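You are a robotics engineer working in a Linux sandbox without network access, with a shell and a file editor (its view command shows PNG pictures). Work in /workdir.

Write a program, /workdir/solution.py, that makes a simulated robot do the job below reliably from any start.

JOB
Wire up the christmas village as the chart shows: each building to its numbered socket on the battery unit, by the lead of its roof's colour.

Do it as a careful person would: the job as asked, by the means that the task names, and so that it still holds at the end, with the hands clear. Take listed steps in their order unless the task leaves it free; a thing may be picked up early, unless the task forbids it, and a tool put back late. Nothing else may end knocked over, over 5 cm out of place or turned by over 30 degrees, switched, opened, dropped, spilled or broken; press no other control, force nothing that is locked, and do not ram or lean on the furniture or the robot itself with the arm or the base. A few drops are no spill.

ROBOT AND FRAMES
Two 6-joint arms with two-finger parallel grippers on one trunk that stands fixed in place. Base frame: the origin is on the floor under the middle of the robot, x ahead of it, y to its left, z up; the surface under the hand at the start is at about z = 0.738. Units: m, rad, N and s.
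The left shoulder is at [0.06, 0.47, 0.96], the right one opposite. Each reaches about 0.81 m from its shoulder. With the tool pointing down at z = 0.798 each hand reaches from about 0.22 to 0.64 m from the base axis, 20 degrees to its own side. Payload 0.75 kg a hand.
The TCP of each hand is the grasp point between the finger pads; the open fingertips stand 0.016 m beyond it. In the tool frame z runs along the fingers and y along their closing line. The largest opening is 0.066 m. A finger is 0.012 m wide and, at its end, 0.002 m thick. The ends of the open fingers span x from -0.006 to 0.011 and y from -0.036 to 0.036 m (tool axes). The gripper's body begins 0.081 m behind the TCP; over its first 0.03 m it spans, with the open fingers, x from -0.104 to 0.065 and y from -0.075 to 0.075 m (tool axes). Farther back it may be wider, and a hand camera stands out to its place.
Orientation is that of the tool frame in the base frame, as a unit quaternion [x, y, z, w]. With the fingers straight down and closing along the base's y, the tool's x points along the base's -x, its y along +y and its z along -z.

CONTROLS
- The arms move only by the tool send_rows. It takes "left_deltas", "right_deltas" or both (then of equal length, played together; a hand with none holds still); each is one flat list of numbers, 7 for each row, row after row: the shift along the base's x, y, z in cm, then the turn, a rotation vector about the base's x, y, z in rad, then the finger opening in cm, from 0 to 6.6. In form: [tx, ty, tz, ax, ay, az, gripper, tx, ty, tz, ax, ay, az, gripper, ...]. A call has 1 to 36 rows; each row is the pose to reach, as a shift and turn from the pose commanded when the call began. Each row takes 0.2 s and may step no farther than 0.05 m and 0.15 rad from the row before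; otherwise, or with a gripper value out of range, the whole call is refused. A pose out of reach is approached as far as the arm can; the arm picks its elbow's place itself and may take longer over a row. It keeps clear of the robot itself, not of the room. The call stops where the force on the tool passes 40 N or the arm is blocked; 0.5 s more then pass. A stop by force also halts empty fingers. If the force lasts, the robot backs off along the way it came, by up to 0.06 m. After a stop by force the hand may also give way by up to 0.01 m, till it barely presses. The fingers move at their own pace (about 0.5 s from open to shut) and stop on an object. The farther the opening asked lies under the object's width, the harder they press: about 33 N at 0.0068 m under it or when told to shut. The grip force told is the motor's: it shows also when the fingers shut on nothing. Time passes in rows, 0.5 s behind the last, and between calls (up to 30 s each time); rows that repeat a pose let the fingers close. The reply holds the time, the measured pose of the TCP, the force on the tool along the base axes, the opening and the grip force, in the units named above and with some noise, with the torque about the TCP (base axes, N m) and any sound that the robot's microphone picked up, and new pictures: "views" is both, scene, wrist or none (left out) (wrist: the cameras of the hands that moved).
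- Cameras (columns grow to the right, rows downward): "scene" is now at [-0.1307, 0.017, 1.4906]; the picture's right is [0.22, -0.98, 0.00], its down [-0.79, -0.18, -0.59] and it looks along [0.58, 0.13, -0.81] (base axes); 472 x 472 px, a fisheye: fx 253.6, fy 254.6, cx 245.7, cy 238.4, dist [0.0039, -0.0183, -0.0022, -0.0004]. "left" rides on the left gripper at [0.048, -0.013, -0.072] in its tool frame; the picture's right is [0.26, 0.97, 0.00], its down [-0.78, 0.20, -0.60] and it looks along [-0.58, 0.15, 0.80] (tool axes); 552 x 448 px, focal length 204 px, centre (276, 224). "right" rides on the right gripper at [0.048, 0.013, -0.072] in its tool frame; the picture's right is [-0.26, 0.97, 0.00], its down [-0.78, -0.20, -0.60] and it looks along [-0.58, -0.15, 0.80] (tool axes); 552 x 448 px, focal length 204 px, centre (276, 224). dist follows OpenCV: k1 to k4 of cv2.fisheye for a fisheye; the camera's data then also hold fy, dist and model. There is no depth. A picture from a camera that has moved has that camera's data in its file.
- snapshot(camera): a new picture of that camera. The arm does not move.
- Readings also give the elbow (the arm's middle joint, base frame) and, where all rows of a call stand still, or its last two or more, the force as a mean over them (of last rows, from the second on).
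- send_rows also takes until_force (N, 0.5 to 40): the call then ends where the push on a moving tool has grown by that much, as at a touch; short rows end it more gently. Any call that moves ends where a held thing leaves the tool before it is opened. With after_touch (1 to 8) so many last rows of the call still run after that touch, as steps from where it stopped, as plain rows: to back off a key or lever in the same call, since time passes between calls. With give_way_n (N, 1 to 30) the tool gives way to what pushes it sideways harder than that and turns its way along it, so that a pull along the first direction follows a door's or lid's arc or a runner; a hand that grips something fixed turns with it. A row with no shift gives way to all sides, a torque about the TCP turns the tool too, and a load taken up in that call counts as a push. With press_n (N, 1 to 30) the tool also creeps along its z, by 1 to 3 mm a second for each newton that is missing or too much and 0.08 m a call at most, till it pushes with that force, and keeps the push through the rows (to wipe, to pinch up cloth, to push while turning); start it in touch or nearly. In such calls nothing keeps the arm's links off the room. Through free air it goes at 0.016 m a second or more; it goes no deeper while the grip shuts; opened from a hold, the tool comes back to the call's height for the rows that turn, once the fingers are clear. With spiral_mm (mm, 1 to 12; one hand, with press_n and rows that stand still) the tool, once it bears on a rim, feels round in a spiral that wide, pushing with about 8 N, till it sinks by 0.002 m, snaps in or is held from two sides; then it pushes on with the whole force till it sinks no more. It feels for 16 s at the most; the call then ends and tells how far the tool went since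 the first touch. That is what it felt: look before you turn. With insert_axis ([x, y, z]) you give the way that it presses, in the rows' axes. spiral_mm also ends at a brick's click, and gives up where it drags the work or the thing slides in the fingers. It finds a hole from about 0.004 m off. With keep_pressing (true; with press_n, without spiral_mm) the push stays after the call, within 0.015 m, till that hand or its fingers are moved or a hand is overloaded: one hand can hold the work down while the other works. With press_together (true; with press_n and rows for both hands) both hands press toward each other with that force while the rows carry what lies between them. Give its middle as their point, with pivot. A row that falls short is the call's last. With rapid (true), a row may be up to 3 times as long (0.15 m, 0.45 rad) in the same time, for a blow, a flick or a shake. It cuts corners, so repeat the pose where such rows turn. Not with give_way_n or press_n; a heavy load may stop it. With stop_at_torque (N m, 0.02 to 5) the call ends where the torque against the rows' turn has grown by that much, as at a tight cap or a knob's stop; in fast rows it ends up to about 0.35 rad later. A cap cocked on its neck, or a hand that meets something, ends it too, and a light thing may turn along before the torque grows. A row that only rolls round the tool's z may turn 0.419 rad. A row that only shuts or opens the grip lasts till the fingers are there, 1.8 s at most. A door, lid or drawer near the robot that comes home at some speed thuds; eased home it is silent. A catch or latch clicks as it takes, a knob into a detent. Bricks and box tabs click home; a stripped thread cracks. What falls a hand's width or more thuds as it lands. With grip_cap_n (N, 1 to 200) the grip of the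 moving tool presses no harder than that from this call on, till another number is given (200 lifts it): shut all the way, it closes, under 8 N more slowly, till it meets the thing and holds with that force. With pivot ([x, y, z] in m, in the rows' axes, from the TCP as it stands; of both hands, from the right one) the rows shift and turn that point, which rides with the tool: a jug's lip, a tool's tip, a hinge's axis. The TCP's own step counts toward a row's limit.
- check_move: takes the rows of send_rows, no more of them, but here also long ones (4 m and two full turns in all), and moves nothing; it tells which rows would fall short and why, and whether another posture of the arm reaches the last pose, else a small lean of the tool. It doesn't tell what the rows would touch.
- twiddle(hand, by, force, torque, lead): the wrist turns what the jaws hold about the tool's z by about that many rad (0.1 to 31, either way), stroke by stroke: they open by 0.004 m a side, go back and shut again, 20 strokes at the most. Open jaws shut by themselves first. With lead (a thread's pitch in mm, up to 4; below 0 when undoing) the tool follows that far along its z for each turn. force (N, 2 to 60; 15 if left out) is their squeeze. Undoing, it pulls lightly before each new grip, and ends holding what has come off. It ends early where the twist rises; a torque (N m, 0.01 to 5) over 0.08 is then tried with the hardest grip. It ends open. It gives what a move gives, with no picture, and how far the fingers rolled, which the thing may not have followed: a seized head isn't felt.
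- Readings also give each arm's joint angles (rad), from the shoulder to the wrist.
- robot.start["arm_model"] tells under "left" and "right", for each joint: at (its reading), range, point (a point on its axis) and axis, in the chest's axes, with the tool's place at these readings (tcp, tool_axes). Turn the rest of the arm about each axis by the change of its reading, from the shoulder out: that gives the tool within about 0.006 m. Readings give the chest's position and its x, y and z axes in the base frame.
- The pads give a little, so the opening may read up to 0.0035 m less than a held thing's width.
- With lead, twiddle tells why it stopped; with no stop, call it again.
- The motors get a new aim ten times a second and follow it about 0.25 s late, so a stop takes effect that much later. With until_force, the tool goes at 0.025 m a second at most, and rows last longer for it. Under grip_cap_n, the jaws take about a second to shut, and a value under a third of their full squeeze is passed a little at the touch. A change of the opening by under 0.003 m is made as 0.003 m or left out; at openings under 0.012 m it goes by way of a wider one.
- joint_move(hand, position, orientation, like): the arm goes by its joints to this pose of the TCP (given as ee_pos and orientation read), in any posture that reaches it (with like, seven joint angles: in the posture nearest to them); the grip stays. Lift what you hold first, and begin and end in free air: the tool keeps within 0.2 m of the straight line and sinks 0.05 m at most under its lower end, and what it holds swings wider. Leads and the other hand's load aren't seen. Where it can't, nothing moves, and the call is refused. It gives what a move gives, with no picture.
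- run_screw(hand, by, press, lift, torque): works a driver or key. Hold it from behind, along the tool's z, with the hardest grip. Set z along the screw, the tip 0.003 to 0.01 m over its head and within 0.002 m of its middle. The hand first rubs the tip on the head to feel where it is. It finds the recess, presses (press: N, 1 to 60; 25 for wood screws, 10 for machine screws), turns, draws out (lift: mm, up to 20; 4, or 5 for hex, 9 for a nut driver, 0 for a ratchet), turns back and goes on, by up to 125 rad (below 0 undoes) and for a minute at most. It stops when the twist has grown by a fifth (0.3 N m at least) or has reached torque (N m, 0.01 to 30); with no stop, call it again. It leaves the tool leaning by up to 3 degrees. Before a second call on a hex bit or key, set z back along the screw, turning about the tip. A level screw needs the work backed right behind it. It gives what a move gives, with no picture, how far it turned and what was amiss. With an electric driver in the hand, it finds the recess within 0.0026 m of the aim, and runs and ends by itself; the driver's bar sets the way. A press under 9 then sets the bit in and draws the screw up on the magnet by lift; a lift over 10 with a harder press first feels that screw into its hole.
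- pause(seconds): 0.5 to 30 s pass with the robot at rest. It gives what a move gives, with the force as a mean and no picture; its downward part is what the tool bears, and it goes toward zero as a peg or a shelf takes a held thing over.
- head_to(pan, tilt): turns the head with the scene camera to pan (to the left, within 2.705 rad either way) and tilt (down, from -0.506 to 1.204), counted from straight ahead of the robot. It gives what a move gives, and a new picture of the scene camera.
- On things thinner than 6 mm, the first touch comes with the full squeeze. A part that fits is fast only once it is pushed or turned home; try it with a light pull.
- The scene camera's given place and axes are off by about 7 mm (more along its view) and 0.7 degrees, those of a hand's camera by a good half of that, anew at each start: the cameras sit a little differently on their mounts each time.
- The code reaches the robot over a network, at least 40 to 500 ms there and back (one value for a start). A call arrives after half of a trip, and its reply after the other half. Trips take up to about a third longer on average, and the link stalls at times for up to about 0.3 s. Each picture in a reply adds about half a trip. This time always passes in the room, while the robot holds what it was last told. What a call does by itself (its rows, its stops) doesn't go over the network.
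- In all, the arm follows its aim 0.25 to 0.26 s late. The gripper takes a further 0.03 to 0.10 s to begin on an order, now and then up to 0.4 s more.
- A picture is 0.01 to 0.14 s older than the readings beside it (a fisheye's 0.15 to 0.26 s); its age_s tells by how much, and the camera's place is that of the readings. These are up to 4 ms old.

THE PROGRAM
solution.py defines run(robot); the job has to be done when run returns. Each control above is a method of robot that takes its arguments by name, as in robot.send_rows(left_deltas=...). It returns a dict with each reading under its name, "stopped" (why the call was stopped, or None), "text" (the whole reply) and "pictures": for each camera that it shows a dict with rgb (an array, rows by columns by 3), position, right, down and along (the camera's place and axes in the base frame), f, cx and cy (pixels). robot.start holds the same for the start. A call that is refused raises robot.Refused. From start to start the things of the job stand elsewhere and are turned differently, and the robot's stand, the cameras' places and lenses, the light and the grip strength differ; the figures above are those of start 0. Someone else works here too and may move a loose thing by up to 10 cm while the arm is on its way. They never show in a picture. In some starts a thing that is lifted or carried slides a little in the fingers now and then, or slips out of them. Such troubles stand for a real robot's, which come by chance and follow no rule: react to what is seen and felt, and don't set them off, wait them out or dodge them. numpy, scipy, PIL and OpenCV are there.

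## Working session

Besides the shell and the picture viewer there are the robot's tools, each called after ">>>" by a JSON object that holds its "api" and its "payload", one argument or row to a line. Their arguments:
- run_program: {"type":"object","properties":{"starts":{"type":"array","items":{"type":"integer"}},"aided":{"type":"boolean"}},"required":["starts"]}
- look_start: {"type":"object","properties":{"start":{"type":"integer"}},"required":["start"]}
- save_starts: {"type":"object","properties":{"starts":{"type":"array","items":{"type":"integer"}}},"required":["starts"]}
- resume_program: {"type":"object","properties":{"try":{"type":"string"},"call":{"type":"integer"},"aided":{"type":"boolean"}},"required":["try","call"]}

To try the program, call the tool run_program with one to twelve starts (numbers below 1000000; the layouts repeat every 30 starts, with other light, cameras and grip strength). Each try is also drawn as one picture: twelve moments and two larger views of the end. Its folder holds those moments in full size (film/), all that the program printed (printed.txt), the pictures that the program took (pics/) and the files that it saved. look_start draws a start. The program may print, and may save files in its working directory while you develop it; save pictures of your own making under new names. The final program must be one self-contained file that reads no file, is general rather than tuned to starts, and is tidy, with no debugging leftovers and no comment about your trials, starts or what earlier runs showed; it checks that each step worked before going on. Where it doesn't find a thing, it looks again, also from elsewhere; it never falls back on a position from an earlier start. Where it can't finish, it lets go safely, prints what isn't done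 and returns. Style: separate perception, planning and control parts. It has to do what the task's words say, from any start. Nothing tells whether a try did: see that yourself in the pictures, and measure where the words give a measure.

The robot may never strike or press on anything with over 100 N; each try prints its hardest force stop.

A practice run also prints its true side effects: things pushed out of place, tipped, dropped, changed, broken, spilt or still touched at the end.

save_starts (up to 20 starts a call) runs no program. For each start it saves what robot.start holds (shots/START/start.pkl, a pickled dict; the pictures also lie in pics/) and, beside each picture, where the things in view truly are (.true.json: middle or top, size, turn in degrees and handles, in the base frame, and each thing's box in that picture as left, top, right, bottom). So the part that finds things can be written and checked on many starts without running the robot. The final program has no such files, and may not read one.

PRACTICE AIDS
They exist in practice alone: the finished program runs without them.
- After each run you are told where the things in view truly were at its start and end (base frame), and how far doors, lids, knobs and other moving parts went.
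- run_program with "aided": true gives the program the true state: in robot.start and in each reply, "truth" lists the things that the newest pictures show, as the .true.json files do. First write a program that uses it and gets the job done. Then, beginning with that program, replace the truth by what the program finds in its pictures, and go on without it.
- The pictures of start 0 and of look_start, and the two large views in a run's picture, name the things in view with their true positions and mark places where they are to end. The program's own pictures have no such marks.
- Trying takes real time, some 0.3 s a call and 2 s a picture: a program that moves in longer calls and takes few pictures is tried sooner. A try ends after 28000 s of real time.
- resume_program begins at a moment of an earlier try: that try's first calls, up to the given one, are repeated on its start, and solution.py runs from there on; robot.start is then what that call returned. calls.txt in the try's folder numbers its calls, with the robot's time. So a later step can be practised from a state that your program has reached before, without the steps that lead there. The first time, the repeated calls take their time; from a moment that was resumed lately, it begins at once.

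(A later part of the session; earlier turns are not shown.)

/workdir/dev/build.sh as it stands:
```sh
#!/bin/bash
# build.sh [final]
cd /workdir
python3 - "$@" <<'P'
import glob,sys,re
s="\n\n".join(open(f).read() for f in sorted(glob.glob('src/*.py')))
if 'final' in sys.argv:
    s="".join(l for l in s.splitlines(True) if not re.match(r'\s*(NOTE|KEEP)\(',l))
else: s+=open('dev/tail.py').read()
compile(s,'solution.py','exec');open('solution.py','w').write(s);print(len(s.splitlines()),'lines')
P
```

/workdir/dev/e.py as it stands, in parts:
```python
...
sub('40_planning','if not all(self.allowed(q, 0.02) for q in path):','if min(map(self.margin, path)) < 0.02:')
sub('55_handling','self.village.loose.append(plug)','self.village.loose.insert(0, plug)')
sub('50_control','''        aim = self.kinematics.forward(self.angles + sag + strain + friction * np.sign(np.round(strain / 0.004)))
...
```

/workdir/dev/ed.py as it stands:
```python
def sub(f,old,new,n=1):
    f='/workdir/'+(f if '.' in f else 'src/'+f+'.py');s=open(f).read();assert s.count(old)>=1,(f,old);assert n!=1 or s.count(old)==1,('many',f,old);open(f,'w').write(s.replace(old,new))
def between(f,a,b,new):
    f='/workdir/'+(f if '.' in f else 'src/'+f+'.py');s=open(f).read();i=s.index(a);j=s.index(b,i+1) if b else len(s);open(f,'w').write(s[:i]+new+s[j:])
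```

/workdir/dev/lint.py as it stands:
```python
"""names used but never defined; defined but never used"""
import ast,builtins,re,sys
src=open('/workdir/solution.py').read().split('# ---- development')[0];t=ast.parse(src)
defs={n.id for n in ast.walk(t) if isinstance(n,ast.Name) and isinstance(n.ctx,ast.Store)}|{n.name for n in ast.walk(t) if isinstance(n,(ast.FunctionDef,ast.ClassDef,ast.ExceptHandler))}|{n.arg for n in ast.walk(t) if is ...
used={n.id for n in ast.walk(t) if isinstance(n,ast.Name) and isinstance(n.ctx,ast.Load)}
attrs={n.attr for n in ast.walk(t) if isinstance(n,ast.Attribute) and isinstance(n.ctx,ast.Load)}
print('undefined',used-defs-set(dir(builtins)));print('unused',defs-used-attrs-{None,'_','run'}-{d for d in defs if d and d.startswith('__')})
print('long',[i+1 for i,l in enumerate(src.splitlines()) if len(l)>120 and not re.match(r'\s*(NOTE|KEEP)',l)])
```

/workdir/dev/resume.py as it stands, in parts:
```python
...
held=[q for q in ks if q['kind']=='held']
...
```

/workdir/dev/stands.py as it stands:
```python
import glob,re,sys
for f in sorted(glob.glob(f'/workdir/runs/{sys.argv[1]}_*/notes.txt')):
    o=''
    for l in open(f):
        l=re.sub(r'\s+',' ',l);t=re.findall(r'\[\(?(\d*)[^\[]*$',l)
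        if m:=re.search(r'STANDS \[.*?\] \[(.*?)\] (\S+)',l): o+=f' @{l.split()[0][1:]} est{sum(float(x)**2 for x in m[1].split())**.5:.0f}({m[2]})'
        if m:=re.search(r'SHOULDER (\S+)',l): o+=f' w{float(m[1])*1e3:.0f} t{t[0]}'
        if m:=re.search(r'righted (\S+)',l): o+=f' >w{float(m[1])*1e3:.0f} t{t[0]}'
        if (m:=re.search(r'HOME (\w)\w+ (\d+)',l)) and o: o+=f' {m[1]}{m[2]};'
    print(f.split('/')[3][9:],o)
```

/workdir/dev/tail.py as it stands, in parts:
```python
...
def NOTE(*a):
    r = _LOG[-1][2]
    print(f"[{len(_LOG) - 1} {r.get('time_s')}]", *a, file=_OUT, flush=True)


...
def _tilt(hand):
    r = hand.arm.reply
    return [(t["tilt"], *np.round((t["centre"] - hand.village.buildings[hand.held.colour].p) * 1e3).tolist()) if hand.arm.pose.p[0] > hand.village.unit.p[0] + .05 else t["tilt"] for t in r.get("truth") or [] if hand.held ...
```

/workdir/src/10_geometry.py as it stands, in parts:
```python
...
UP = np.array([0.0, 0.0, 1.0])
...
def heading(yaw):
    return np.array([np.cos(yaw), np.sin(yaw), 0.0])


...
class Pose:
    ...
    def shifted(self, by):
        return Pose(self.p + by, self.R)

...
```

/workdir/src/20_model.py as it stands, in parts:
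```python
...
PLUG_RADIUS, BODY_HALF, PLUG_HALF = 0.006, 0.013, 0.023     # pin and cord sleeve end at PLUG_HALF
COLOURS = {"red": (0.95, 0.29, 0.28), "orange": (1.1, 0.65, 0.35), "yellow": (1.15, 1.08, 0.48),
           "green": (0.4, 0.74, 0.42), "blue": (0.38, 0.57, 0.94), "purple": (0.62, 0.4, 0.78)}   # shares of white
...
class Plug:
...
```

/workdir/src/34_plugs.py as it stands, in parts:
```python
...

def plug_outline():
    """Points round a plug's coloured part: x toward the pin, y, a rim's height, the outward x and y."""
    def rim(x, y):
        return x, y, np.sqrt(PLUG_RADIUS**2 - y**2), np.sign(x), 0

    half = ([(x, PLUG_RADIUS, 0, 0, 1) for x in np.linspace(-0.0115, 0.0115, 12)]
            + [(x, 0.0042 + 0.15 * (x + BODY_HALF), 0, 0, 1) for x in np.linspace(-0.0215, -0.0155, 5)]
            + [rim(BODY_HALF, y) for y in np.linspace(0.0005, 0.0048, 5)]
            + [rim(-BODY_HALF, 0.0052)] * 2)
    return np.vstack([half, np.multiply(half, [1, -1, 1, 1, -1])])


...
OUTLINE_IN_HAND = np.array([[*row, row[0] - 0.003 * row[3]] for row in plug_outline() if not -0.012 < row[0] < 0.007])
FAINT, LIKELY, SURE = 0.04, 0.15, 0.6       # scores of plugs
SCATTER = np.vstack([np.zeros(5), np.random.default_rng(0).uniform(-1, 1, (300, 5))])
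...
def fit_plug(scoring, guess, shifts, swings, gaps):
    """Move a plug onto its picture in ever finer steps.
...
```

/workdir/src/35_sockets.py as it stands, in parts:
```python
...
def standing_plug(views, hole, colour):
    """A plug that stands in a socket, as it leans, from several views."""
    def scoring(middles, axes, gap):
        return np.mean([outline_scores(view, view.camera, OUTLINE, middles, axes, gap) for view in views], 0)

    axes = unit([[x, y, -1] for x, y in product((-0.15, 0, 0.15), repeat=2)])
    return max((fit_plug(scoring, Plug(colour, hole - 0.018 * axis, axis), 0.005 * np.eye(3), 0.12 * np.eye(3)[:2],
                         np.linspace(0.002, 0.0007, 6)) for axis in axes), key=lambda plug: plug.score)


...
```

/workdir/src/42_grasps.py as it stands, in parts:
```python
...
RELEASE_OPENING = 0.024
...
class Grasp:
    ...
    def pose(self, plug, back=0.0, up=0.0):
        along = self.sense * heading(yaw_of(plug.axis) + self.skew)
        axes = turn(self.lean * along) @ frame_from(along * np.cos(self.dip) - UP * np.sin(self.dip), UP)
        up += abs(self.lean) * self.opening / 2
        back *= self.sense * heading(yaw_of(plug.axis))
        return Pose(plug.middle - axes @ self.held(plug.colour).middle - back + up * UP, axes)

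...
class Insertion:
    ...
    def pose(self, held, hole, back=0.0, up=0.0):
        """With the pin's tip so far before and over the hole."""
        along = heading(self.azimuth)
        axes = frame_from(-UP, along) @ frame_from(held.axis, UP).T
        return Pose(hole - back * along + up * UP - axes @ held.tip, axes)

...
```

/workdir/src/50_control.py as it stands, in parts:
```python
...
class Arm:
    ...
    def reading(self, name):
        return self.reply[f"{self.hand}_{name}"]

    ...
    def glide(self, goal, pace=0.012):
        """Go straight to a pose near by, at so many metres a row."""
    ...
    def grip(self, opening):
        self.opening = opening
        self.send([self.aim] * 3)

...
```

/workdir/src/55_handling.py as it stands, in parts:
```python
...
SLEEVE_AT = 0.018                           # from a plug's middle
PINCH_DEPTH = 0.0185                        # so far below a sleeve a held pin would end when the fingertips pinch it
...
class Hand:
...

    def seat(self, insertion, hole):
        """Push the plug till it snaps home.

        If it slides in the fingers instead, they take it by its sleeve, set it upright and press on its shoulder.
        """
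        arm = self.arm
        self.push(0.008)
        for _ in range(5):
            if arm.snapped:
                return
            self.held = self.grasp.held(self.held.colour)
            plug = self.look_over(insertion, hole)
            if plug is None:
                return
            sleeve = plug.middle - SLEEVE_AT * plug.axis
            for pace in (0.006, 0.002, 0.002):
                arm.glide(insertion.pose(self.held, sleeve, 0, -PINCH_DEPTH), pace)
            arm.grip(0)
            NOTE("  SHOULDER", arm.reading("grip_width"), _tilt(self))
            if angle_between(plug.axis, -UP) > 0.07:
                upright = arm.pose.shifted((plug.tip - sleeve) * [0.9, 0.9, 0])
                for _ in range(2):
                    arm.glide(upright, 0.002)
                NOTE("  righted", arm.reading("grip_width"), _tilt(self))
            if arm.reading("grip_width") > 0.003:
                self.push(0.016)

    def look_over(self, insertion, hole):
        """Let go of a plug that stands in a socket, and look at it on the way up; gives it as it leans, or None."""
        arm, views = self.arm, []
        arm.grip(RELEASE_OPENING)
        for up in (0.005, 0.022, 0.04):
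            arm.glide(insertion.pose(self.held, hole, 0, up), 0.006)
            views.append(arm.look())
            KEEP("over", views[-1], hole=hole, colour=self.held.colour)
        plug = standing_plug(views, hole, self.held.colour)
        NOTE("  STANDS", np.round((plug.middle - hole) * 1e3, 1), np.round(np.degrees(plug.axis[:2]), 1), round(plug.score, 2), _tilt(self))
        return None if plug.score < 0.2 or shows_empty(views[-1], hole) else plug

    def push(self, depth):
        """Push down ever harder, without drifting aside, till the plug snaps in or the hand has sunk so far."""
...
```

```bash
cd /workdir/dev && grep -h -B1 -A14 SHOULDER ../runs/02[4-7]_*/notes.txt ../runs/032_*/notes.txt | grep -E "SHOULDER|HOME" ; python stands.py 037
```

```text
[4 357.4]   SHOULDER 0.0052
[12 365.9]   HOME True 20 [-0.7 -0.4 -1.7] [4]
[817 1404.5]   SHOULDER 0.0
[822 1410.4]   SHOULDER 0.0
[719 1404.6]   SHOULDER 0.0
[724 1411.7]   SHOULDER 0.0
[657 1102.3]   SHOULDER 0.0
[662 1107.8]   SHOULDER 0.0
[813 1343.1]   SHOULDER 0.0011
[820 1350.7]   HOME True 17 [ 3.8 -1.8 -2.1] []
[980 1827.3]   SHOULDER 0.0
[985 1833.2]   SHOULDER 0.0
[1062 1960.8]   SHOULDER 0.0
[1067 1966.4]   SHOULDER 0.0
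[526 966.2]   SHOULDER 0.0042
[534 976.2]   HOME True 20 [-0.4  0.6 -2.7] []
[804 1305.6]   SHOULDER 0.0043
[811 1313.2]   HOME True 17 [ 1.1 -0.1 -1.9] []
[362 598.2]   SHOULDER 0.0043
[375 612.8]   HOME False 32 [-0.4  0.7 -3. ] []
[379 618.1]   SHOULDER 0.0043
[392 632.6]   HOME False 32 [ 0.6  0.7 -3.4] []
[664 1105.8]   SHOULDER 0.004
[672 1114.9]   HOME True 20 [-0.4  1.1 -2.1] []
[951 1707.9]   SHOULDER 0.0
[956 1714.6]   SHOULDER 0.0
[633 1242.6]   SHOULDER 0.0048
[642 1255.6]   HOME True 23 [-2.7 -1.2 -4.2] []
77  @163 est10(0.71) w6 t2 >w5 t5 T23; @228 est11(0.72) w5 t1 >w5 t7 F32; @253 est3(0.75) w6 t3 T14; @313 est1(0.61) w5 t2 T17; @371 est10(0.67) w5 t0 >w5 t5 F32; @396 est8(0.62) w5 t4 >w5 t4 T14; @477 est0(0.67) w6 t1 T20; @536 est12(0.67) w6 t1 >w6 t6 T20; @599 est2(0.79) w6 t4 T17; @657 est2(0.78) w6 t3 T8; @726 est9(0.71) w6 t5 >w6 t2 T14; @787 est7(0.83) w6 t2 >w6 t1 T11; @845 est3(0.71) w6 t3 T20; @905 est3(0.76) w6 t1 T11;
79  @159 est3(0.73) w5 t0 T17; @218 est12(0.74) w5 t1 >w5 t7 F32; @243 est3(0.75) w10 t3 T14; @331 est1(0.61) w6 t1 T20; @395 est5(0.7) w6 t3 >w5 t4 T26; @495 est10(0.68) w5 t3 >w5 t6 T20; @555 est8(0.67) w5 t3 >w5 t8 F32; @580 est11(0.65) w3 t5 >w3 t5 F32; @605 est8(0.64) w5 t5 >w5 t5 T17; @668 est1(0.71) w5 t1 T11; @723 est2(0.72) w4 t T11; @779 est7(0.7) w5 t5 >w5 t9 F32; @804 est4(0.7) w10 t6 >w10 t4 F32; @828 est1(0.7) w6 t2 T2; @879 est8(0.77) w6 t1 >w6 t4 T20; @943 est8(0.6) w5 t3 >w5 t6 @1009 est8(0.69) w5 t1 >w5 t4 T17;
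84  @163 est3(0.64) w5 t1 T23; @238 est10(0.73) w5 t0 >w4 t5 T17; @309 est1(0.57) w6 t1 T11; @373 est6(0.69) w6 t1 >w6 t5 T17; @442 est14(0.69) w2 t2 >w2 t2 @455 est14(0.67) w2 t2 >w2 t7 @468 est5(0.63) w3 t6 >w3 t7 @481 est8(0.64) w2 t6 >w2 t7 @494 est13(0.64) w0 t8 >w0 t10 @550 est12(0.63) w3 t3 >w3 t11 F32; @575 est7(0.62) w3 t13 >w3 t10 @588 est10(0.63) w2 t9 >w1 t14 @601 est7(0.65) w4 t12 >w3 t8 @614 est9(0.63) w2 t7 >w1 t13 @717 est10(0.69) w6 t7 >w6 t4 T17; @823 est4(0.59) w6 t1 T20; @885 est7(0.69) w4 t1 >w4 t5 F32; @910 est0(0.7) w10 t2 T11; @966 est8(0.75) w4 t1 >w5 t4 T23; @1029 est2(0.69) w6 t1 T8; @1093 est4(0.35) w6 t1 T14;
```

```bash
cd /workdir/dev && python - <<'E'
from ed import *
between('55_handling','    def seat(self','    def look_over','''    def seat(self, insertion, hole):
        """Push the plug till it snaps home; if it slides in the fingers or jams, press on its shoulder."""
        arm = self.arm
        self.push(0.008)
        self.held = self.grasp.held(self.held.colour)
        if not arm.snapped:
            arm.grip(RELEASE_OPENING)
            self.press_shoulder(insertion, Plug(self.held.colour, hole + HALF_SEATED * UP, -UP))
        for beyond in (0, 0, 0.004, -0.003, 0):
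            plug = None if arm.snapped else self.look_over(insertion, hole)
            if plug is None:
                return
            self.press_shoulder(insertion, plug, beyond)

    def press_shoulder(self, insertion, plug, beyond=0.0):
        """Pinch a standing plug's sleeve, bring that over its pin (or so far beyond), and push."""
        arm, sleeve = self.arm, plug.middle - SLEEVE_AT * plug.axis
        for pace in (0.006, 0.002, 0.002):
            arm.glide(insertion.pose(self.held, sleeve, 0, -PINCH_DEPTH), pace)
        arm.grip(0)
        NOTE("  SHOULDER", arm.reading("grip_width"), _tilt(self))
        shift = (plug.tip - sleeve) * [0.9, 0.9, 0] + beyond * heading(insertion.azimuth)
        if np.linalg.norm(shift) > 0.0025:
            upright = arm.pose.shifted(shift)
            for _ in range(2):
                arm.glide(upright, 0.002)
            NOTE("  righted", arm.reading("grip_width"), _tilt(self))
        if arm.reading("grip_width") > 0.0006:
            self.push(0.016)

''')
sub('20_model','COLOURS = {','HALF_SEATED = 0.019                         # the height of a plug\'s middle over its socket before it snaps home\nCOLOURS = {')
between('34_plugs','def plug_outline','FAINT, LIKELY','''def plug_outline(sides=12, shoulder=(0.0052,) * 2, sleeve=0.0042):
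    """Points round a plug's coloured part: x toward the pin, y, a rim's height, the outward x and y."""
    def rim(x, y):
        return x, y, np.sqrt(PLUG_RADIUS**2 - y**2), np.sign(x), 0

    half = ([(x, PLUG_RADIUS, 0, 0, 1) for x in np.linspace(-0.0115, 0.0115, sides)]
            + [(x, sleeve + 0.15 * (x + BODY_HALF), 0, 0, 1) for x in np.linspace(-0.0215, -0.0155, 5)]
            + [rim(BODY_HALF, y) for y in np.linspace(0.0005, 0.0048, 5)]
            + [rim(-BODY_HALF, y) for y in shoulder])
    return np.vstack([half, np.multiply(half, [1, -1, 1, 1, -1])])


# The last column tells where along the plug its own colour is sampled for each point.
OUTLINE = np.array([[*row, 0.3 * row[0]] for row in plug_outline()])
OUTLINE_IN_HAND = np.array([[*row, row[0] - 0.003 * row[3]] for row in plug_outline() if not -0.012 < row[0] < 0.007])
OUTLINE_STANDING = np.array([[*row, row[0] - 0.003 * row[3]]
                             for row in plug_outline(6, (0.0044, 0.0048, 0.0052) * 4, 0.0036)])
''')
sub('35_sockets','view.camera, OUTLINE, middles, axes, gap) for view in views], 0)','view.camera, OUTLINE_STANDING, middles, axes, gap) for view in views], 0)')
sub('35_sockets','''    return max((fit_plug(scoring, Plug(colour, hole - 0.018 * axis, axis), 0.005 * np.eye(3), 0.12 * np.eye(3)[:2],
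                         np.linspace(0.002, 0.0007, 6)) for axis in axes), key=lambda plug: plug.score)''','''    return max((fit_plug(scoring, Plug(colour, hole - 0.018 * axis, axis), 0.005 * np.eye(3), 0.12 * np.eye(3)[:2],
                         np.linspace(0.002, 0.0008, 6)) for axis in axes), key=lambda plug: plug.score)''')
E
python resume.py 032_start79 337 "h=busy;ins=Insertion(np.radians(-13));hole=np.array([.4957,-.2432,.7647])
h.enter(ins,hole-.0014*heading(ins.azimuth));h.seat(ins,hole);h.let_go()"
```

```text
2288 lines
```

>>> {"api": "resume_program", "payload": {
  "try": "032_start79",
  "call": 337,
  "aided": true
}}

```text
start 79: the program ran to its end; ended at 642 s after 61 calls; force stops 0; side effects: none; picture: runs/039_start79/film.png
truly, at the start (base frame, m): red lead middle [0.276, 0.247, 0.746]; red plug middle [0.267, 0.089, 0.75], turned -177.0 degrees; red plug middle [0.305, 0.091, 0.75], turned -176.0 degrees; blue lead middle [0.337, 0.319, 0.746]; blue plug middle [0.34, 0.175, 0.75], turned -171.0 degrees; blue plug middle [0.378, 0.181, 0.75], turned -171.0 degrees; yellow lead middle [0.45, 0.281, 0.746]; yellow plug middle [0.43, 0.138, 0.75], turned 179.0 degrees; yellow plug middle [0.466, 0.138, 0.75], turned 179.0 degrees; green lead middle [0.32, -0.275, 0.747]; green plug middle [0.249, -0.15, 0.75], turned 23.0 degrees; green plug middle [0.284, -0.135, 0.75], turned 23.0 degrees; orange lead middle [0.382, -0.362, 0.749]; orange plug middle [0.314, -0.222, 0.75], turned 22.0 degrees; orange plug middle [0.353, -0.236, 0.75], turned 19.0 degrees; purple lead middle [0.396, -0.399, 0.748]
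truly, at the end (base frame, m): red lead middle [0.276, 0.247, 0.746]; blue lead middle [0.337, 0.319, 0.746]; blue plug middle [0.34, 0.175, 0.75], turned -171.0 degrees; blue plug middle [0.378, 0.181, 0.75], turned -171.0 degrees; yellow lead middle [0.45, 0.281, 0.746]; yellow plug middle [0.43, 0.138, 0.75], turned 179.0 degrees; yellow plug middle [0.466, 0.138, 0.75], turned 179.0 degrees; green lead middle [0.345, -0.247, 0.747]; orange lead middle [0.468, -0.3, 0.778]; orange plug middle [0.492, -0.244, 0.777], turned 50.0 degrees; purple lead middle [0.431, -0.239, 0.788]; purple plug middle [0.493, -0.374, 0.776], turned 63.0 degrees; model inn middle [0.534, -0.245, 0.805], turned -92.0 degrees; model school middle [0.557, -0.114, 0.8], turned -84.0 degrees; model mill middle [0.531, -0.387, 0.809], turned -109.0 degrees; battery unit middle [0.391, -0.029, 0.763], turned -88.0 degrees
```

```bash
cd /workdir/dev && grep -E "ENTER|STANDS|SHOULDER|righted|HOME|TUG|CRASH" ../runs/039_*/notes.txt; tail -3 ../runs/039_*/notes.txt; python resume.py 037_start77 177 "h=hands['right'];h.let_go();h.park()"
```

```text
[9 577.5]   ENTER True 4 -2.4 [-0.6 -0.3 -3.5] [(13, -5.0, 1.0, 18.0)]
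[21 591.9]   HOME False 32 [ -2.1  -0.1 -10.9] [(14, -6.0, 1.0, 15.0)]
[26 599.4]   SHOULDER 0.0041 [(11, -5.0, 1.0, 15.0)]
[38 613.8]   HOME False 32 [-0.6  0.6 -2.1] [(13, -5.0, 1.0, 15.0)]
[45 None]   STANDS [-1.6  0.  15.3] [ 6.4 -0.5] 0.52 []
[49 626.3]   SHOULDER 0.0104 [(7, -4.0, -1.0, 15.0)]
[51 629.1]   righted 0.0104 [(1, -2.0, 0.0, 16.0)]
[58 637.4]   HOME True 20 [-1.9 -0.2 -4.5] [(4, -3.0, -1.0, 12.0)]
[58 637.4]   HOME True 20 [-1.9 -0.2 -4.5] [(4, -3.0, -1.0, 12.0)]
[61 642.2]   glide [-35.9   8.6  58.8] [1.4 1.4 0.1] [1.81, 1.55, -1.34] 
[61 642.2] real 231 cpu 1
2288 lines
```

>>> {"api": "resume_program", "payload": {
  "try": "037_start77",
  "call": 177,
  "aided": true
}}

```text
start 77: the program ran to its end; ended at 335 s after 5 calls; force stops 0; side effects: none; picture: runs/040_start77/film.png
truly, at the start (base frame, m): red lead middle [0.283, 0.269, 0.733]; red plug middle [0.26, 0.112, 0.737], turned 178.0 degrees; red plug middle [0.298, 0.111, 0.737], turned 178.0 degrees; blue lead middle [0.368, 0.165, 0.733]; blue plug middle [0.315, 0.029, 0.737], turned -170.0 degrees; blue plug middle [0.353, 0.035, 0.737], turned -170.0 degrees; yellow lead middle [0.53, 0.251, 0.733]; yellow plug middle [0.485, 0.114, 0.737], turned 169.0 degrees; yellow plug middle [0.521, 0.107, 0.737], turned 169.0 degrees; green lead middle [0.302, -0.266, 0.733]; green plug middle [0.304, -0.121, 0.737], turned -8.0 degrees; green plug middle [0.341, -0.127, 0.737], turned -7.0 degrees; orange lead middle [0.32, -0.433, 0.734]; orange plug middle [0.364, -0.293, 0.737], turned -28.0 degrees; orange plug middle [0.402, -0.316, 0.737], turned -27.0 degrees; purple lead middle [0.304, -0.355, 0.734]
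truly, at the end (base frame, m): red lead middle [0.283, 0.269, 0.733]; red plug middle [0.298, 0.111, 0.737], turned 178.0 degrees; blue lead middle [0.368, 0.165, 0.733]; yellow lead middle [0.53, 0.251, 0.733]; yellow plug middle [0.485, 0.114, 0.737], turned 169.0 degrees; green lead middle [0.302, -0.266, 0.733]; green plug middle [0.304, -0.121, 0.737], turned -8.0 degrees; green plug middle [0.341, -0.127, 0.737], turned -7.0 degrees; orange lead middle [0.322, -0.433, 0.734]; orange plug middle [0.366, -0.294, 0.737], turned -20.0 degrees; orange plug middle [0.402, -0.316, 0.737], turned -27.0 degrees; purple lead middle [0.408, -0.423, 0.748]; purple plug middle [0.393, -0.223, 0.737], turned -39.0 degrees; model mill middle [0.581, -0.431, 0.796], turned -90.0 degrees
```

```bash
cd /workdir/dev && ./build.sh && python lint.py | head -30
```

```text
2288 lines
undefined {'NOTE', 'KEEP', '_tilt'}
unused set()
long [864, 939, 1120, 1135, 1336, 1397, 1481, 1549, 1780, 1888, 1940, 2007, 2061, 2073, 2095, 2163, 2173]
```

>>> {"api": "run_program", "payload": {
  "starts": [119,94,106,113,116,90,91,93,95,96,98,114]
}}

```text
start 119: the program ran to its end; ended at 1027 s after 647 calls; force stops 0; side effects: none; picture: runs/041_start119/film.png
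truly, at the start (base frame, m): red lead middle [0.381, 0.272, 0.739]; red plug middle [0.306, 0.132, 0.743], turned 159.0 degrees; red plug middle [0.341, 0.118, 0.743], turned 159.0 degrees; blue lead middle [0.42, 0.375, 0.74]; blue plug middle [0.381, 0.24, 0.743], turned 168.0 degrees; blue plug middle [0.419, 0.228, 0.743], turned 171.0 degrees; yellow lead middle [0.485, 0.415, 0.739]; yellow plug middle [0.453, 0.274, 0.743], turned 175.0 degrees; yellow plug middle [0.489, 0.27, 0.743], turned 175.0 degrees; green lead middle [0.353, -0.27, 0.739]; green plug middle [0.322, -0.129, 0.743], turned 6.0 degrees; green plug middle [0.359, -0.126, 0.743], turned 5.0 degrees; orange lead middle [0.367, -0.16, 0.74]; orange plug middle [0.281, -0.049, 0.743], turned 32.0 degrees; orange plug middle [0.314, -0.029, 0.743], turned 32.0 degrees; purple lead middle [0.488, -0.292, 0.739]
truly, at the end (base frame, m): red lead middle [0.508, 0.26, 0.796]; blue lead middle [0.502, 0.261, 0.785]; yellow lead middle [0.506, 0.128, 0.805]; yellow plug middle [0.58, 0.126, 0.768], turned 111.0 degrees; green lead middle [0.519, -0.032, 0.797]; green plug middle [0.582, -0.021, 0.768], turned 116.0 degrees; orange lead middle [0.515, -0.113, 0.791]; orange plug middle [0.572, -0.141, 0.768], turned -72.0 degrees; purple lead middle [0.547, -0.156, 0.767]; purple plug middle [0.665, -0.273, 0.768], turned 94.0 degrees; model bakery middle [0.633, 0.429, 0.792], turned -92.0 degrees
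12 of 12 plugs are home in their sockets.

start 94: the program ran to its end; ended at 1563 s after 792 calls; force stops 0; side effects: none; picture: runs/041_start94/film.png
truly, at the start (base frame, m): red lead middle [0.335, 0.267, 0.751]; red plug middle [0.283, 0.116, 0.754], turned 168.0 degrees; red plug middle [0.32, 0.11, 0.754], turned 168.0 degrees; blue lead middle [0.402, 0.3, 0.751]; blue plug middle [0.375, 0.164, 0.754], turned 162.0 degrees; blue plug middle [0.412, 0.154, 0.754], turned 179.0 degrees; yellow lead middle [0.497, 0.283, 0.75]; yellow plug middle [0.46, 0.153, 0.754], turned 154.0 degrees; yellow plug middle [0.493, 0.137, 0.754], turned 154.0 degrees; green lead middle [0.268, -0.336, 0.75]; green plug middle [0.294, -0.194, 0.754], turned -3.0 degrees; orange lead middle [0.399, -0.401, 0.751]; orange plug middle [0.351, -0.266, 0.754], turned 10.0 degrees; orange plug middle [0.386, -0.259, 0.754], turned 4.0 degrees; purple lead middle [0.371, -0.418, 0.752]; purple plug middle [0.45, -0.284, 0.754], turned -35.0 degrees
truly, at the end (base frame, m): red lead middle [0.486, 0.137, 0.795]; red plug middle [0.432, -0.064, 0.798], turned 87.0 degrees; red plug middle [0.579, 0.262, 0.78], turned 118.0 degrees; blue lead middle [0.512, 0.147, 0.801]; blue plug middle [0.422, 0.015, 0.798], turned 75.0 degrees; blue plug middle [0.563, 0.133, 0.781], turned 90.0 degrees; yellow lead middle [0.448, -0.048, 0.816]; yellow plug middle [0.443, -0.143, 0.799], turned 7.0 degrees; yellow plug middle [0.542, -0.023, 0.78], turned 61.0 degrees; green lead middle [0.452, -0.166, 0.811]; green plug middle [0.427, -0.025, 0.798], turned 157.0 degrees; green plug middle [0.557, -0.177, 0.78], turned 52.0 degrees; orange lead middle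 [0.489, -0.33, 0.8]; orange plug middle [0.448, -0.184, 0.798], turned -85.0 degrees; purple lead middle [0.451, -0.296, 0.784]; purple plug middle [0.438, -0.104, 0.798], turned 110.0 degrees
12 of 12 plugs are home in their sockets.

start 106: the program ran to its end; ended at 1338 s after 762 calls; force stops 0; side effects: none; picture: runs/041_start106/film.png
truly, at the start (base frame, m): red lead middle [0.352, 0.206, 0.747]; red plug middle [0.305, 0.062, 0.75], turned 160.0 degrees; red plug middle [0.34, 0.049, 0.75], turned 160.0 degrees; blue lead middle [0.37, 0.315, 0.747]; blue plug middle [0.381, 0.171, 0.75], turned -168.0 degrees; blue plug middle [0.419, 0.179, 0.75], turned -168.0 degrees; yellow lead middle [0.511, 0.308, 0.747]; yellow plug middle [0.48, 0.167, 0.75], turned 175.0 degrees; yellow plug middle [0.517, 0.164, 0.75], turned 175.0 degrees; green lead middle [0.278, -0.34, 0.747]; green plug middle [0.244, -0.2, 0.75], turned 6.0 degrees; green plug middle [0.282, -0.197, 0.751], turned 4.0 degrees; orange lead middle [0.316, -0.369, 0.748]; orange plug middle [0.327, -0.231, 0.75], turned 0.0 degrees; orange plug middle [0.361, -0.229, 0.75], turned -11.0 degrees; purple lead middle [0.406, -0.384, 0.747]
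truly, at the end (base frame, m): red lead middle [0.49, 0.165, 0.799]; blue lead middle [0.53, 0.171, 0.8]; blue plug middle [0.579, 0.155, 0.777], turned 95.0 degrees; yellow lead middle [0.515, 0.016, 0.795]; yellow plug middle [0.438, -0.103, 0.794], turned 19.0 degrees; yellow plug middle [0.581, 0.025, 0.777], turned 69.0 degrees; green lead middle [0.453, -0.081, 0.823]; green plug middle [0.528, -0.098, 0.776], turned 106.0 degrees; orange lead middle [0.451, -0.255, 0.79]; orange plug middle [0.441, -0.143, 0.795], turned 115.0 degrees; orange plug middle [0.563, -0.256, 0.776], turned 90.0 degrees; purple lead middle [0.437, -0.276, 0.779]; purple plug middle [0.556, -0.402, 0.776], turned 59.0 degrees; model mill middle [0.591, -0.42, 0.809], turned -117.0 degrees
12 of 12 plugs are home in their sockets.

start 113: the program ran to its end; ended at 1174 s after 653 calls; force stops 0; side effects: none; picture: runs/041_start113/film.png
truly, at the start (base frame, m): red lead middle [0.282, 0.257, 0.74]; red plug middle [0.226, 0.108, 0.744], turned 166.0 degrees; red plug middle [0.262, 0.099, 0.744], turned 166.0 degrees; blue lead middle [0.358, 0.328, 0.74]; blue plug middle [0.34, 0.185, 0.744], turned -180.0 degrees; blue plug middle [0.378, 0.185, 0.744], turned -180.0 degrees; yellow lead middle [0.442, 0.302, 0.74]; yellow plug middle [0.435, 0.162, 0.744], turned 176.0 degrees; yellow plug middle [0.471, 0.159, 0.744], turned 176.0 degrees; green lead middle [0.246, -0.328, 0.74]; green plug middle [0.241, -0.184, 0.744], turned -5.0 degrees; green plug middle [0.278, -0.187, 0.744], turned -5.0 degrees; orange lead middle [0.445, -0.404, 0.74]; orange plug middle [0.371, -0.274, 0.744], turned 24.0 degrees; orange plug middle [0.406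, -0.272, 0.744], turned 18.0 degrees; purple lead middle [0.479, -0.424, 0.74]
truly, at the end (base frame, m): red lead middle [0.418, 0.2, 0.787]; red plug middle [0.389, -0.004, 0.787], turned 101.0 degrees; red plug middle [0.504, 0.337, 0.77], turned 112.0 degrees; blue lead middle [0.441, 0.206, 0.783]; blue plug middle [0.379, 0.076, 0.787], turned 64.0 degrees; yellow lead middle [0.461, 0.041, 0.787]; yellow plug middle [0.4, -0.083, 0.787], turned 17.0 degrees; yellow plug middle [0.483, 0.062, 0.77], turned 17.0 degrees; green lead middle [0.437, -0.092, 0.809]; green plug middle [0.384, 0.036, 0.787], turned 149.0 degrees; green plug middle [0.525, -0.094, 0.769], turned 81.0 degrees; orange lead middle [0.498, -0.272, 0.801]; orange plug middle [0.405, -0.123, 0.787], turned 117.0 degrees; orange plug middle [0.553, -0.228, 0.77], turned 60.0 degrees; purple lead middle [0.503, -0.205, 0.78]; purple plug middle [0.394, -0.043, 0.787], turned 104.0 degrees
12 of 12 plugs are home in their sockets.

start 116: the program ran to its end; ended at 1218 s after 760 calls; force stops 1, the hardest at 40 N; side effects: none; picture: runs/041_start116/film.png
truly, at the start (base frame, m): red lead middle [0.274, 0.364, 0.729]; red plug middle [0.29, 0.206, 0.741], turned -166.0 degrees; red plug middle [0.327, 0.215, 0.741], turned -166.0 degrees; blue lead middle [0.464, 0.372, 0.737]; blue plug middle [0.431, 0.232, 0.741], turned 174.0 degrees; blue plug middle [0.47, 0.228, 0.741], turned 174.0 degrees; yellow lead middle [0.523, 0.349, 0.737]; yellow plug middle [0.503, 0.206, 0.741], turned 180.0 degrees; yellow plug middle [0.54, 0.205, 0.741], turned 180.0 degrees; green lead middle [0.377, -0.34, 0.738]; green plug middle [0.301, -0.217, 0.741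], turned 24.0 degrees; green plug middle [0.336, -0.202, 0.741], turned 25.0 degrees; orange lead middle [0.236, -0.185, 0.699]; orange plug middle [0.29, -0.064, 0.741], turned -43.0 degrees; orange plug middle [0.32, -0.09, 0.741], turned -40.0 degrees; purple lead middle [0.422, -0.32, 0.738]
truly, at the end (base frame, m): red lead middle [0.516, 0.234, 0.779]; blue lead middle [0.524, 0.229, 0.78]; blue plug middle [0.589, 0.234, 0.766], turned 97.0 degrees; yellow lead middle [0.55, 0.077, 0.786]; yellow plug middle [0.619, 0.085, 0.767], turned 71.0 degrees; green lead middle [0.533, -0.068, 0.795]; green plug middle [0.603, -0.05, 0.766], turned 106.0 degrees; orange lead middle [0.512, -0.211, 0.777]; orange plug middle [0.482, -0.087, 0.784], turned 93.0 degrees; orange plug middle [0.588, -0.223, 0.766], turned 166.0 degrees; purple lead middle [0.55, -0.16, 0.781]; purple plug middle [0.616, -0.347, 0.766], turned 80.0 degrees
12 of 12 plugs are home in their sockets.

start 90: the program ran to its end; ended at 1212 s after 708 calls; force stops 1, the hardest at 42 N; side effects: none; picture: runs/041_start90/film.png
truly, at the start (base frame, m): red lead middle [0.354, 0.387, 0.744]; red plug middle [0.287, 0.242, 0.748], turned 162.0 degrees; red plug middle [0.323, 0.231, 0.748], turned 162.0 degrees; blue lead middle [0.303, 0.279, 0.745]; blue plug middle [0.289, 0.14, 0.748], turned 178.0 degrees; blue plug middle [0.328, 0.138, 0.748], turned 178.0 degrees; yellow lead middle [0.465, 0.38, 0.744]; yellow plug middle [0.438, 0.239, 0.748], turned 176.0 degrees; yellow plug middle [0.474, 0.236, 0.748], turned 176.0 degrees; green lead middle [0.317, -0.203, 0.744]; green plug middle [0.246, -0.078, 0.748], turned 23.0 degrees; green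 plug middle [0.281, -0.064, 0.748], turned 23.0 degrees; orange lead middle [0.329, -0.306, 0.746]; orange plug middle [0.339, -0.164, 0.748], turned -15.0 degrees; orange plug middle [0.38, -0.17, 0.748], turned -5.0 degrees; purple lead middle [0.443, -0.313, 0.744]
truly, at the end (base frame, m): red lead middle [0.475, 0.284, 0.789]; red plug middle [0.417, 0.078, 0.792], turned 83.0 degrees; blue lead middle [0.477, 0.275, 0.786]; blue plug middle [0.569, 0.265, 0.775], turned 94.0 degrees; yellow lead middle [0.482, 0.137, 0.803]; yellow plug middle [0.533, 0.129, 0.774], turned 118.0 degrees; green lead middle [0.546, 0.057, 0.824]; green plug middle [0.41, 0.115, 0.796], turned 16.0 degrees; green plug middle [0.537, -0.044, 0.774], turned 105.0 degrees; orange lead middle [0.472, -0.161, 0.791]; orange plug middle [0.539, -0.17, 0.774], turned 81.0 degrees; purple lead middle [0.453, -0.17, 0.78]; purple plug middle [0.535, -0.318, 0.774], turned 79.0 degrees; model mill middle [0.575, -0.315, 0.806], turned -86.0 degrees
Not done: the green lead at the battery unit (the plug stands in its socket, but has not snapped home).
11 of 12 plugs are home in their sockets.

start 91: the program ran to its end; ended at 1365 s after 887 calls; force stops 1, the hardest at 41 N; side effects: none; picture: runs/041_start91/film.png
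truly, at the start (base frame, m): red lead middle [0.264, 0.224, 0.737]; red plug middle [0.221, 0.071, 0.741], turned 171.0 degrees; red plug middle [0.258, 0.065, 0.741], turned 171.0 degrees; blue lead middle [0.407, 0.24, 0.737]; blue plug middle [0.353, 0.122, 0.741], turned 138.0 degrees; blue plug middle [0.382, 0.096, 0.741], turned 138.0 degrees; yellow lead middle [0.46, 0.223, 0.737]; yellow plug middle [0.426, 0.083, 0.741], turned 173.0 degrees; yellow plug middle [0.462, 0.078, 0.741], turned 173.0 degrees; green lead middle [0.29, -0.464, 0.737]; orange lead middle [0.351, -0.429, 0.737]; orange plug middle [0.322, -0.288, 0.741], turned 4.0 degrees; orange plug middle [0.359, -0.286, 0.741], turned 1.0 degrees; purple lead middle [0.384, -0.487, 0.738]; purple plug middle [0.4, -0.344, 0.741], turned -12.0 degrees; purple plug middle [0.438, -0.325, 0.741], turned -12.0 degrees
truly, at the end (base frame, m): red lead middle [0.424, 0.117, 0.782]; red plug middle [0.383, -0.093, 0.785], turned 76.0 degrees; red plug middle [0.524, 0.255, 0.768], turned 93.0 degrees; blue lead middle [0.437, 0.102, 0.781]; blue plug middle [0.369, -0.014, 0.785], turned 77.0 degrees; blue plug middle [0.526, 0.088, 0.767], turned 99.0 degrees; yellow lead middle [0.426, -0.053, 0.782]; yellow plug middle [0.396, -0.171, 0.787], turned 72.0 degrees; yellow plug middle [0.519, -0.072, 0.767], turned 59.0 degrees; green lead middle [0.412, -0.189, 0.804]; green plug middle [0.376, -0.054, 0.785], turned 143.0 degrees; green plug middle [0.511, -0.205, 0.767], turned 47.0 degrees; orange lead middle [0.438, -0.338, 0.781]; orange plug middle [0.404, -0.211, 0.785], turned 117.0 degrees; purple lead middle [0.44, -0.339, 0.765]; purple plug middle [0.39, -0.132, 0.785], turned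 92.0 degrees
Not done: the yellow lead at the battery unit (the plug stands in its socket, but has not snapped home).
11 of 12 plugs are home in their sockets.

start 93: the program ran to its end; ended at 1186 s after 729 calls; force stops 0; side effects: none; picture: runs/041_start93/film.png
truly, at the start (base frame, m): red lead middle [0.317, 0.194, 0.734]; red plug middle [0.228, 0.064, 0.737], turned 150.0 degrees; red plug middle [0.259, 0.045, 0.737], turned 150.0 degrees; blue lead middle [0.355, 0.301, 0.733]; blue plug middle [0.341, 0.157, 0.737], turned -174.0 degrees; blue plug middle [0.388, 0.162, 0.737], turned 175.0 degrees; yellow lead middle [0.457, 0.257, 0.733]; yellow plug middle [0.435, 0.114, 0.737], turned 178.0 degrees; yellow plug middle [0.472, 0.113, 0.737], turned 178.0 degrees; green lead middle [0.234, -0.389, 0.733]; green plug middle [0.26, -0.247, 0.737], turned -18.0 degrees; green plug middle [0.296, -0.259, 0.737], turned -18.0 degrees; orange lead middle [0.329, -0.268, 0.733]; orange plug middle [0.242, -0.152, 0.737], turned 23.0 degrees; orange plug middle [0.277, -0.137, 0.737], turned 23.0 degrees; purple lead middle [0.449, -0.385, 0.733]
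truly, at the end (base frame, m): red lead middle [0.464, 0.096, 0.797]; red plug middle [0.391, -0.034, 0.782], turned -63.0 degrees; blue lead middle [0.481, 0.168, 0.779]; blue plug middle [0.404, 0.044, 0.781], turned 49.0 degrees; blue plug middle [0.554, 0.139, 0.763], turned 94.0 degrees; yellow lead middle [0.45, 0.011, 0.792]; yellow plug middle [0.378, -0.113, 0.781], turned 12.0 degrees; yellow plug middle [0.511, 0.012, 0.763], turned 66.0 degrees; green lead middle [0.467, -0.117, 0.767]; green plug middle [0.398, 0.005, 0.781], turned 138.0 degrees; green plug middle [0.534, -0.126, 0.763], turned 103.0 degrees; orange lead middle [0.437, -0.277, 0.779]; orange plug middle [0.372, -0.153, 0.781], turned 89.0 degrees; orange plug middle [0.531, -0.272, 0.763], turned 72.0 degrees; purple lead middle [0.423, -0.28, 0.775]; purple plug middle [0.385, -0.074, 0.781], turned 95.0 degrees
12 of 12 plugs are home in their sockets.

start 95: the program ran to its end; ended at 1151 s after 673 calls; force stops 0; side effects: none; picture: runs/041_start95/film.png
truly, at the start (base frame, m): red lead middle [0.359, 0.335, 0.742]; red plug middle [0.294, 0.189, 0.744], turned 169.0 degrees; red plug middle [0.335, 0.177, 0.744], turned 164.0 degrees; blue lead middle [0.292, 0.226, 0.74]; blue plug middle [0.301, 0.083, 0.744], turned -170.0 degrees; blue plug middle [0.339, 0.09, 0.744], turned -170.0 degrees; yellow lead middle [0.449, 0.351, 0.741]; yellow plug middle [0.461, 0.208, 0.744], turned -168.0 degrees; yellow plug middle [0.498, 0.215, 0.744], turned -168.0 degrees; green lead middle [0.382, -0.359, 0.74]; green plug middle [0.333, -0.223, 0.744], turned 13.0 degrees; green plug middle [0.369, -0.216, 0.744], turned 13.0 degrees; orange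 lead middle [0.446, -0.34, 0.74]; orange plug middle [0.417, -0.2, 0.744], turned 3.0 degrees; orange plug middle [0.454, -0.196, 0.744], turned 3.0 degrees; purple lead middle [0.558, -0.335, 0.74]
truly, at the end (base frame, m): red lead middle [0.522, 0.186, 0.79]; red plug middle [0.561, 0.377, 0.77], turned -14.0 degrees; red plug middle [0.467, 0.009, 0.789], turned -32.0 degrees; blue lead middle [0.536, 0.233, 0.796]; blue plug middle [0.49, 0.087, 0.788], turned 70.0 degrees; blue plug middle [0.565, 0.226, 0.77], turned 106.0 degrees; yellow lead middle [0.496, 0.081, 0.793]; yellow plug middle [0.447, -0.068, 0.788], turned 38.0 degrees; yellow plug middle [0.578, 0.102, 0.77], turned 100.0 degrees; green lead middle [0.535, -0.088, 0.784]; green plug middle [0.479, 0.048, 0.788], turned 139.0 degrees; green plug middle [0.607, -0.069, 0.77], turned 110.0 degrees; orange lead middle [0.516, -0.227, 0.787]; orange plug middle [0.436, -0.106, 0.788], turned 119.0 degrees; orange plug middle [0.603, -0.211, 0.771], turned 98.0 degrees; purple lead middle [0.53, -0.228, 0.768]
12 of 12 plugs are home in their sockets.

start 96: the program ran to its end; ended at 1086 s after 661 calls; force stops 0; side effects: none; picture: runs/041_start96/film.png
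truly, at the start (base frame, m): red lead middle [0.441, 0.33, 0.742]; red plug middle [0.33, 0.216, 0.745], turned 143.0 degrees; red plug middle [0.361, 0.195, 0.745], turned 142.0 degrees; blue lead middle [0.341, 0.253, 0.742]; blue plug middle [0.327, 0.114, 0.745], turned 178.0 degrees; blue plug middle [0.366, 0.113, 0.745], turned 178.0 degrees; yellow lead middle [0.504, 0.326, 0.741]; yellow plug middle [0.483, 0.176, 0.745], turned 176.0 degrees; yellow plug middle [0.523, 0.19, 0.745], turned 176.0 degrees; green lead middle [0.234, -0.314, 0.739]; green plug middle [0.268, -0.174, 0.745], turned -22.0 degrees; green plug middle [0.303, -0.188, 0.745], turned -22.0 degrees; orange lead middle [0.366, -0.34, 0.741]; orange plug middle [0.343, -0.198, 0.745], turned 2.0 degrees; orange plug middle [0.381, -0.197, 0.745], turned 2.0 degrees; purple lead middle [0.47, -0.36, 0.741]
truly, at the end (base frame, m): red lead middle [0.499, 0.22, 0.79]; red plug middle [0.446, 0.011, 0.788], turned 72.0 degrees; red plug middle [0.581, 0.361, 0.77], turned 105.0 degrees; blue lead middle [0.509, 0.22, 0.783]; blue plug middle [0.462, 0.089, 0.789], turned 69.0 degrees; blue plug middle [0.596, 0.208, 0.772], turned 96.0 degrees; yellow lead middle [0.511, 0.054, 0.807]; yellow plug middle [0.43, -0.067, 0.789], turned 27.0 degrees; yellow plug middle [0.601, 0.051, 0.771], turned 79.0 degrees; green lead middle [0.495, -0.088, 0.829]; green plug middle [0.454, 0.05, 0.788], turned 116.0 degrees; green plug middle [0.594, -0.076, 0.77], turned 103.0 degrees; orange lead middle [0.487, -0.227, 0.787]; orange plug middle [0.422, -0.107, 0.788], turned 130.0 degrees; orange plug middle [0.577, -0.224, 0.77], turned 84.0 degrees; purple lead middle [0.469, -0.237,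 0.781]
12 of 12 plugs are home in their sockets.

start 98: the program ran to its end; ended at 1129 s after 691 calls; force stops 0; side effects: none; picture: runs/041_start98/film.png
truly, at the start (base frame, m): red lead middle [0.274, 0.246, 0.745]; red plug middle [0.23, 0.094, 0.749], turned 171.0 degrees; red plug middle [0.267, 0.088, 0.749], turned 171.0 degrees; blue lead middle [0.412, 0.334, 0.745]; blue plug middle [0.353, 0.202, 0.749], turned 162.0 degrees; blue plug middle [0.389, 0.191, 0.749], turned 162.0 degrees; yellow lead middle [0.463, 0.358, 0.745]; yellow plug middle [0.439, 0.218, 0.749], turned 173.0 degrees; yellow plug middle [0.475, 0.212, 0.749], turned 178.0 degrees; green lead middle [0.268, -0.276, 0.745]; green plug middle [0.244, -0.134, 0.749], turned 2.0 degrees; green plug middle [0.282, -0.133, 0.749], turned 2.0 degrees; orange lead middle [0.378, -0.37, 0.745]; orange plug middle [0.366, -0.227, 0.749], turned -3.0 degrees; orange plug middle [0.404, -0.229, 0.749], turned -3.0 degrees; purple lead middle [0.465, -0.378, 0.745]
truly, at the end (base frame, m): red lead middle [0.457, 0.189, 0.792]; red plug middle [0.4, -0.011, 0.792], turned 76.0 degrees; red plug middle [0.558, 0.331, 0.774], turned 109.0 degrees; blue lead middle [0.528, 0.153, 0.815]; blue plug middle [0.536, 0.187, 0.776], turned 82.0 degrees; blue plug middle [0.412, 0.068, 0.792], turned 165.0 degrees; yellow lead middle [0.445, 0.058, 0.812]; yellow plug middle [0.389, -0.09, 0.793], turned 29.0 degrees; yellow plug middle [0.532, 0.066, 0.774], turned 78.0 degrees; green lead middle [0.468, -0.084, 0.79]; green plug middle [0.406, 0.028, 0.792], turned 111.0 degrees; green plug middle [0.495, -0.052, 0.775], turned 159.0 degrees; orange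 lead middle [0.449, -0.244, 0.786]; orange plug middle [0.551, -0.228, 0.774], turned 78.0 degrees; orange plug middle [0.383, -0.13, 0.792], turned 61.0 degrees; purple lead middle [0.432, -0.256, 0.782]
12 of 12 plugs are home in their sockets.

start 114: the program ran to its end; ended at 1313 s after 809 calls; force stops 0; side effects: none; picture: runs/041_start114/film.png
truly, at the start (base frame, m): red lead middle [0.426, 0.205, 0.735]; red plug middle [0.329, 0.078, 0.737], turned 150.0 degrees; red plug middle [0.362, 0.061, 0.737], turned 147.0 degrees; blue lead middle [0.387, 0.191, 0.733]; blue plug middle [0.404, 0.049, 0.737], turned -165.0 degrees; blue plug middle [0.442, 0.058, 0.737], turned -166.0 degrees; yellow lead middle [0.532, 0.236, 0.733]; yellow plug middle [0.492, 0.097, 0.737], turned 171.0 degrees; yellow plug middle [0.529, 0.092, 0.737], turned 171.0 degrees; green lead middle [0.334, -0.326, 0.733]; green plug middle [0.298, -0.187, 0.737], turned 24.0 degrees; orange lead middle [0.358, -0.449, 0.734]; orange plug middle [0.362, -0.301, 0.737], turned -9.0 degrees; orange plug middle [0.402, -0.317, 0.737], turned -3.0 degrees; purple lead middle [0.484, -0.473, 0.733]; purple plug middle [0.483, -0.314, 0.737], turned -7.0 degrees
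truly, at the end (base frame, m): red lead middle [0.531, 0.059, 0.787]; red plug middle [0.445, -0.112, 0.782], turned -1.0 degrees; red plug middle [0.613, 0.229, 0.763], turned 105.0 degrees; blue lead middle [0.505, 0.095, 0.775]; blue plug middle [0.437, -0.033, 0.781], turned 80.0 degrees; blue plug middle [0.597, 0.079, 0.763], turned 86.0 degrees; yellow lead middle [0.534, -0.086, 0.781]; yellow plug middle [0.456, -0.192, 0.781], turned -8.0 degrees; yellow plug middle [0.598, -0.082, 0.764], turned 111.0 degrees; green lead middle [0.465, -0.22, 0.785]; green plug middle [0.442, -0.073, 0.781], turned 117.0 degrees; green plug middle [0.572, -0.226, 0.763], turned 41.0 degrees; orange lead middle [0.502, -0.366, 0.778]; orange plug middle [0.461, -0.231, 0.781], turned 104.0 degrees; purple lead middle [0.504, -0.356, 0.76]; purple plug middle [0.451, -0.152, 0.781], turned 85.0 degrees
12 of 12 plugs are home in their sockets.
```

```bash
cd /workdir/dev && python seq.py 041; python stands.py 041
```

```text
106  pB pU oqB gqB os@316U i .....gqQ!L@388 i gs@430U yB yUn bB bx@621U rB rU [] 0
113  pB pU os@209B oU gB gU yB yU bB bU rB rU [] 0
114 T .....pB pU? oB os@272U gB gU yL@405 yB yL@486 yU bB bU rqB rUnn [] 0
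116  pB pU gx@206qQ!L@202 i gB ..gL@297 gU oqB oU yB yU bB bU rB rT! i rU [] 0
119  pB pU gx@205B gU oB oU yB yU bB bx@504U rB rU [] 0
90  pB pU oB gB oU? gU?nT yB yU bB? bU rqB rU [] 0
91  pB pU oB oU gB i gU yBnnn yL@518 yUnnT bBn bUn rBn rUn [] 0
93 T .....pB pU gs@223qB gU oB oU yB yU bB bs@536U rs@583qB ....rL@647 rU [] 0
94  pB pU oB oU gB gU yB yx@473L@469 yx@502U?nn bB bU rqB? rU [] 0
95  pB pU oB oU gB gU yB yU bB bU rB rU [] 0
96  pB pU oB oU gB gU yB yU bB bU rqB rU [] 0
98 T ....pB pU oB os@250U gB gU yB yU b! i bB bU rB rU [] 0
106  w4 t T11; T11; T17; T14; T11;
113 
114  w4 t F32; @761 est7(0.63) w6 t >w6 t T32;
116 
119 
90  w3 t T8; T14; T11; T14; T14; T11;
91  w6 t F32; @470 est3(0.49) w5 t F32; @493 est5(0.49) w6 t >w6 t T14; F32; w4 t F32; @614 est4(0.51) w5 t >w5 t F26; w4 t T11; F26; w5 t T17; F32; w4 t T14; F20; w5 t T11;
93 
94  w2 t F32; @575 est9(0.71) w5 t >w5 t T14; T11; T17; T17; T14;
95 
96 
98 
```

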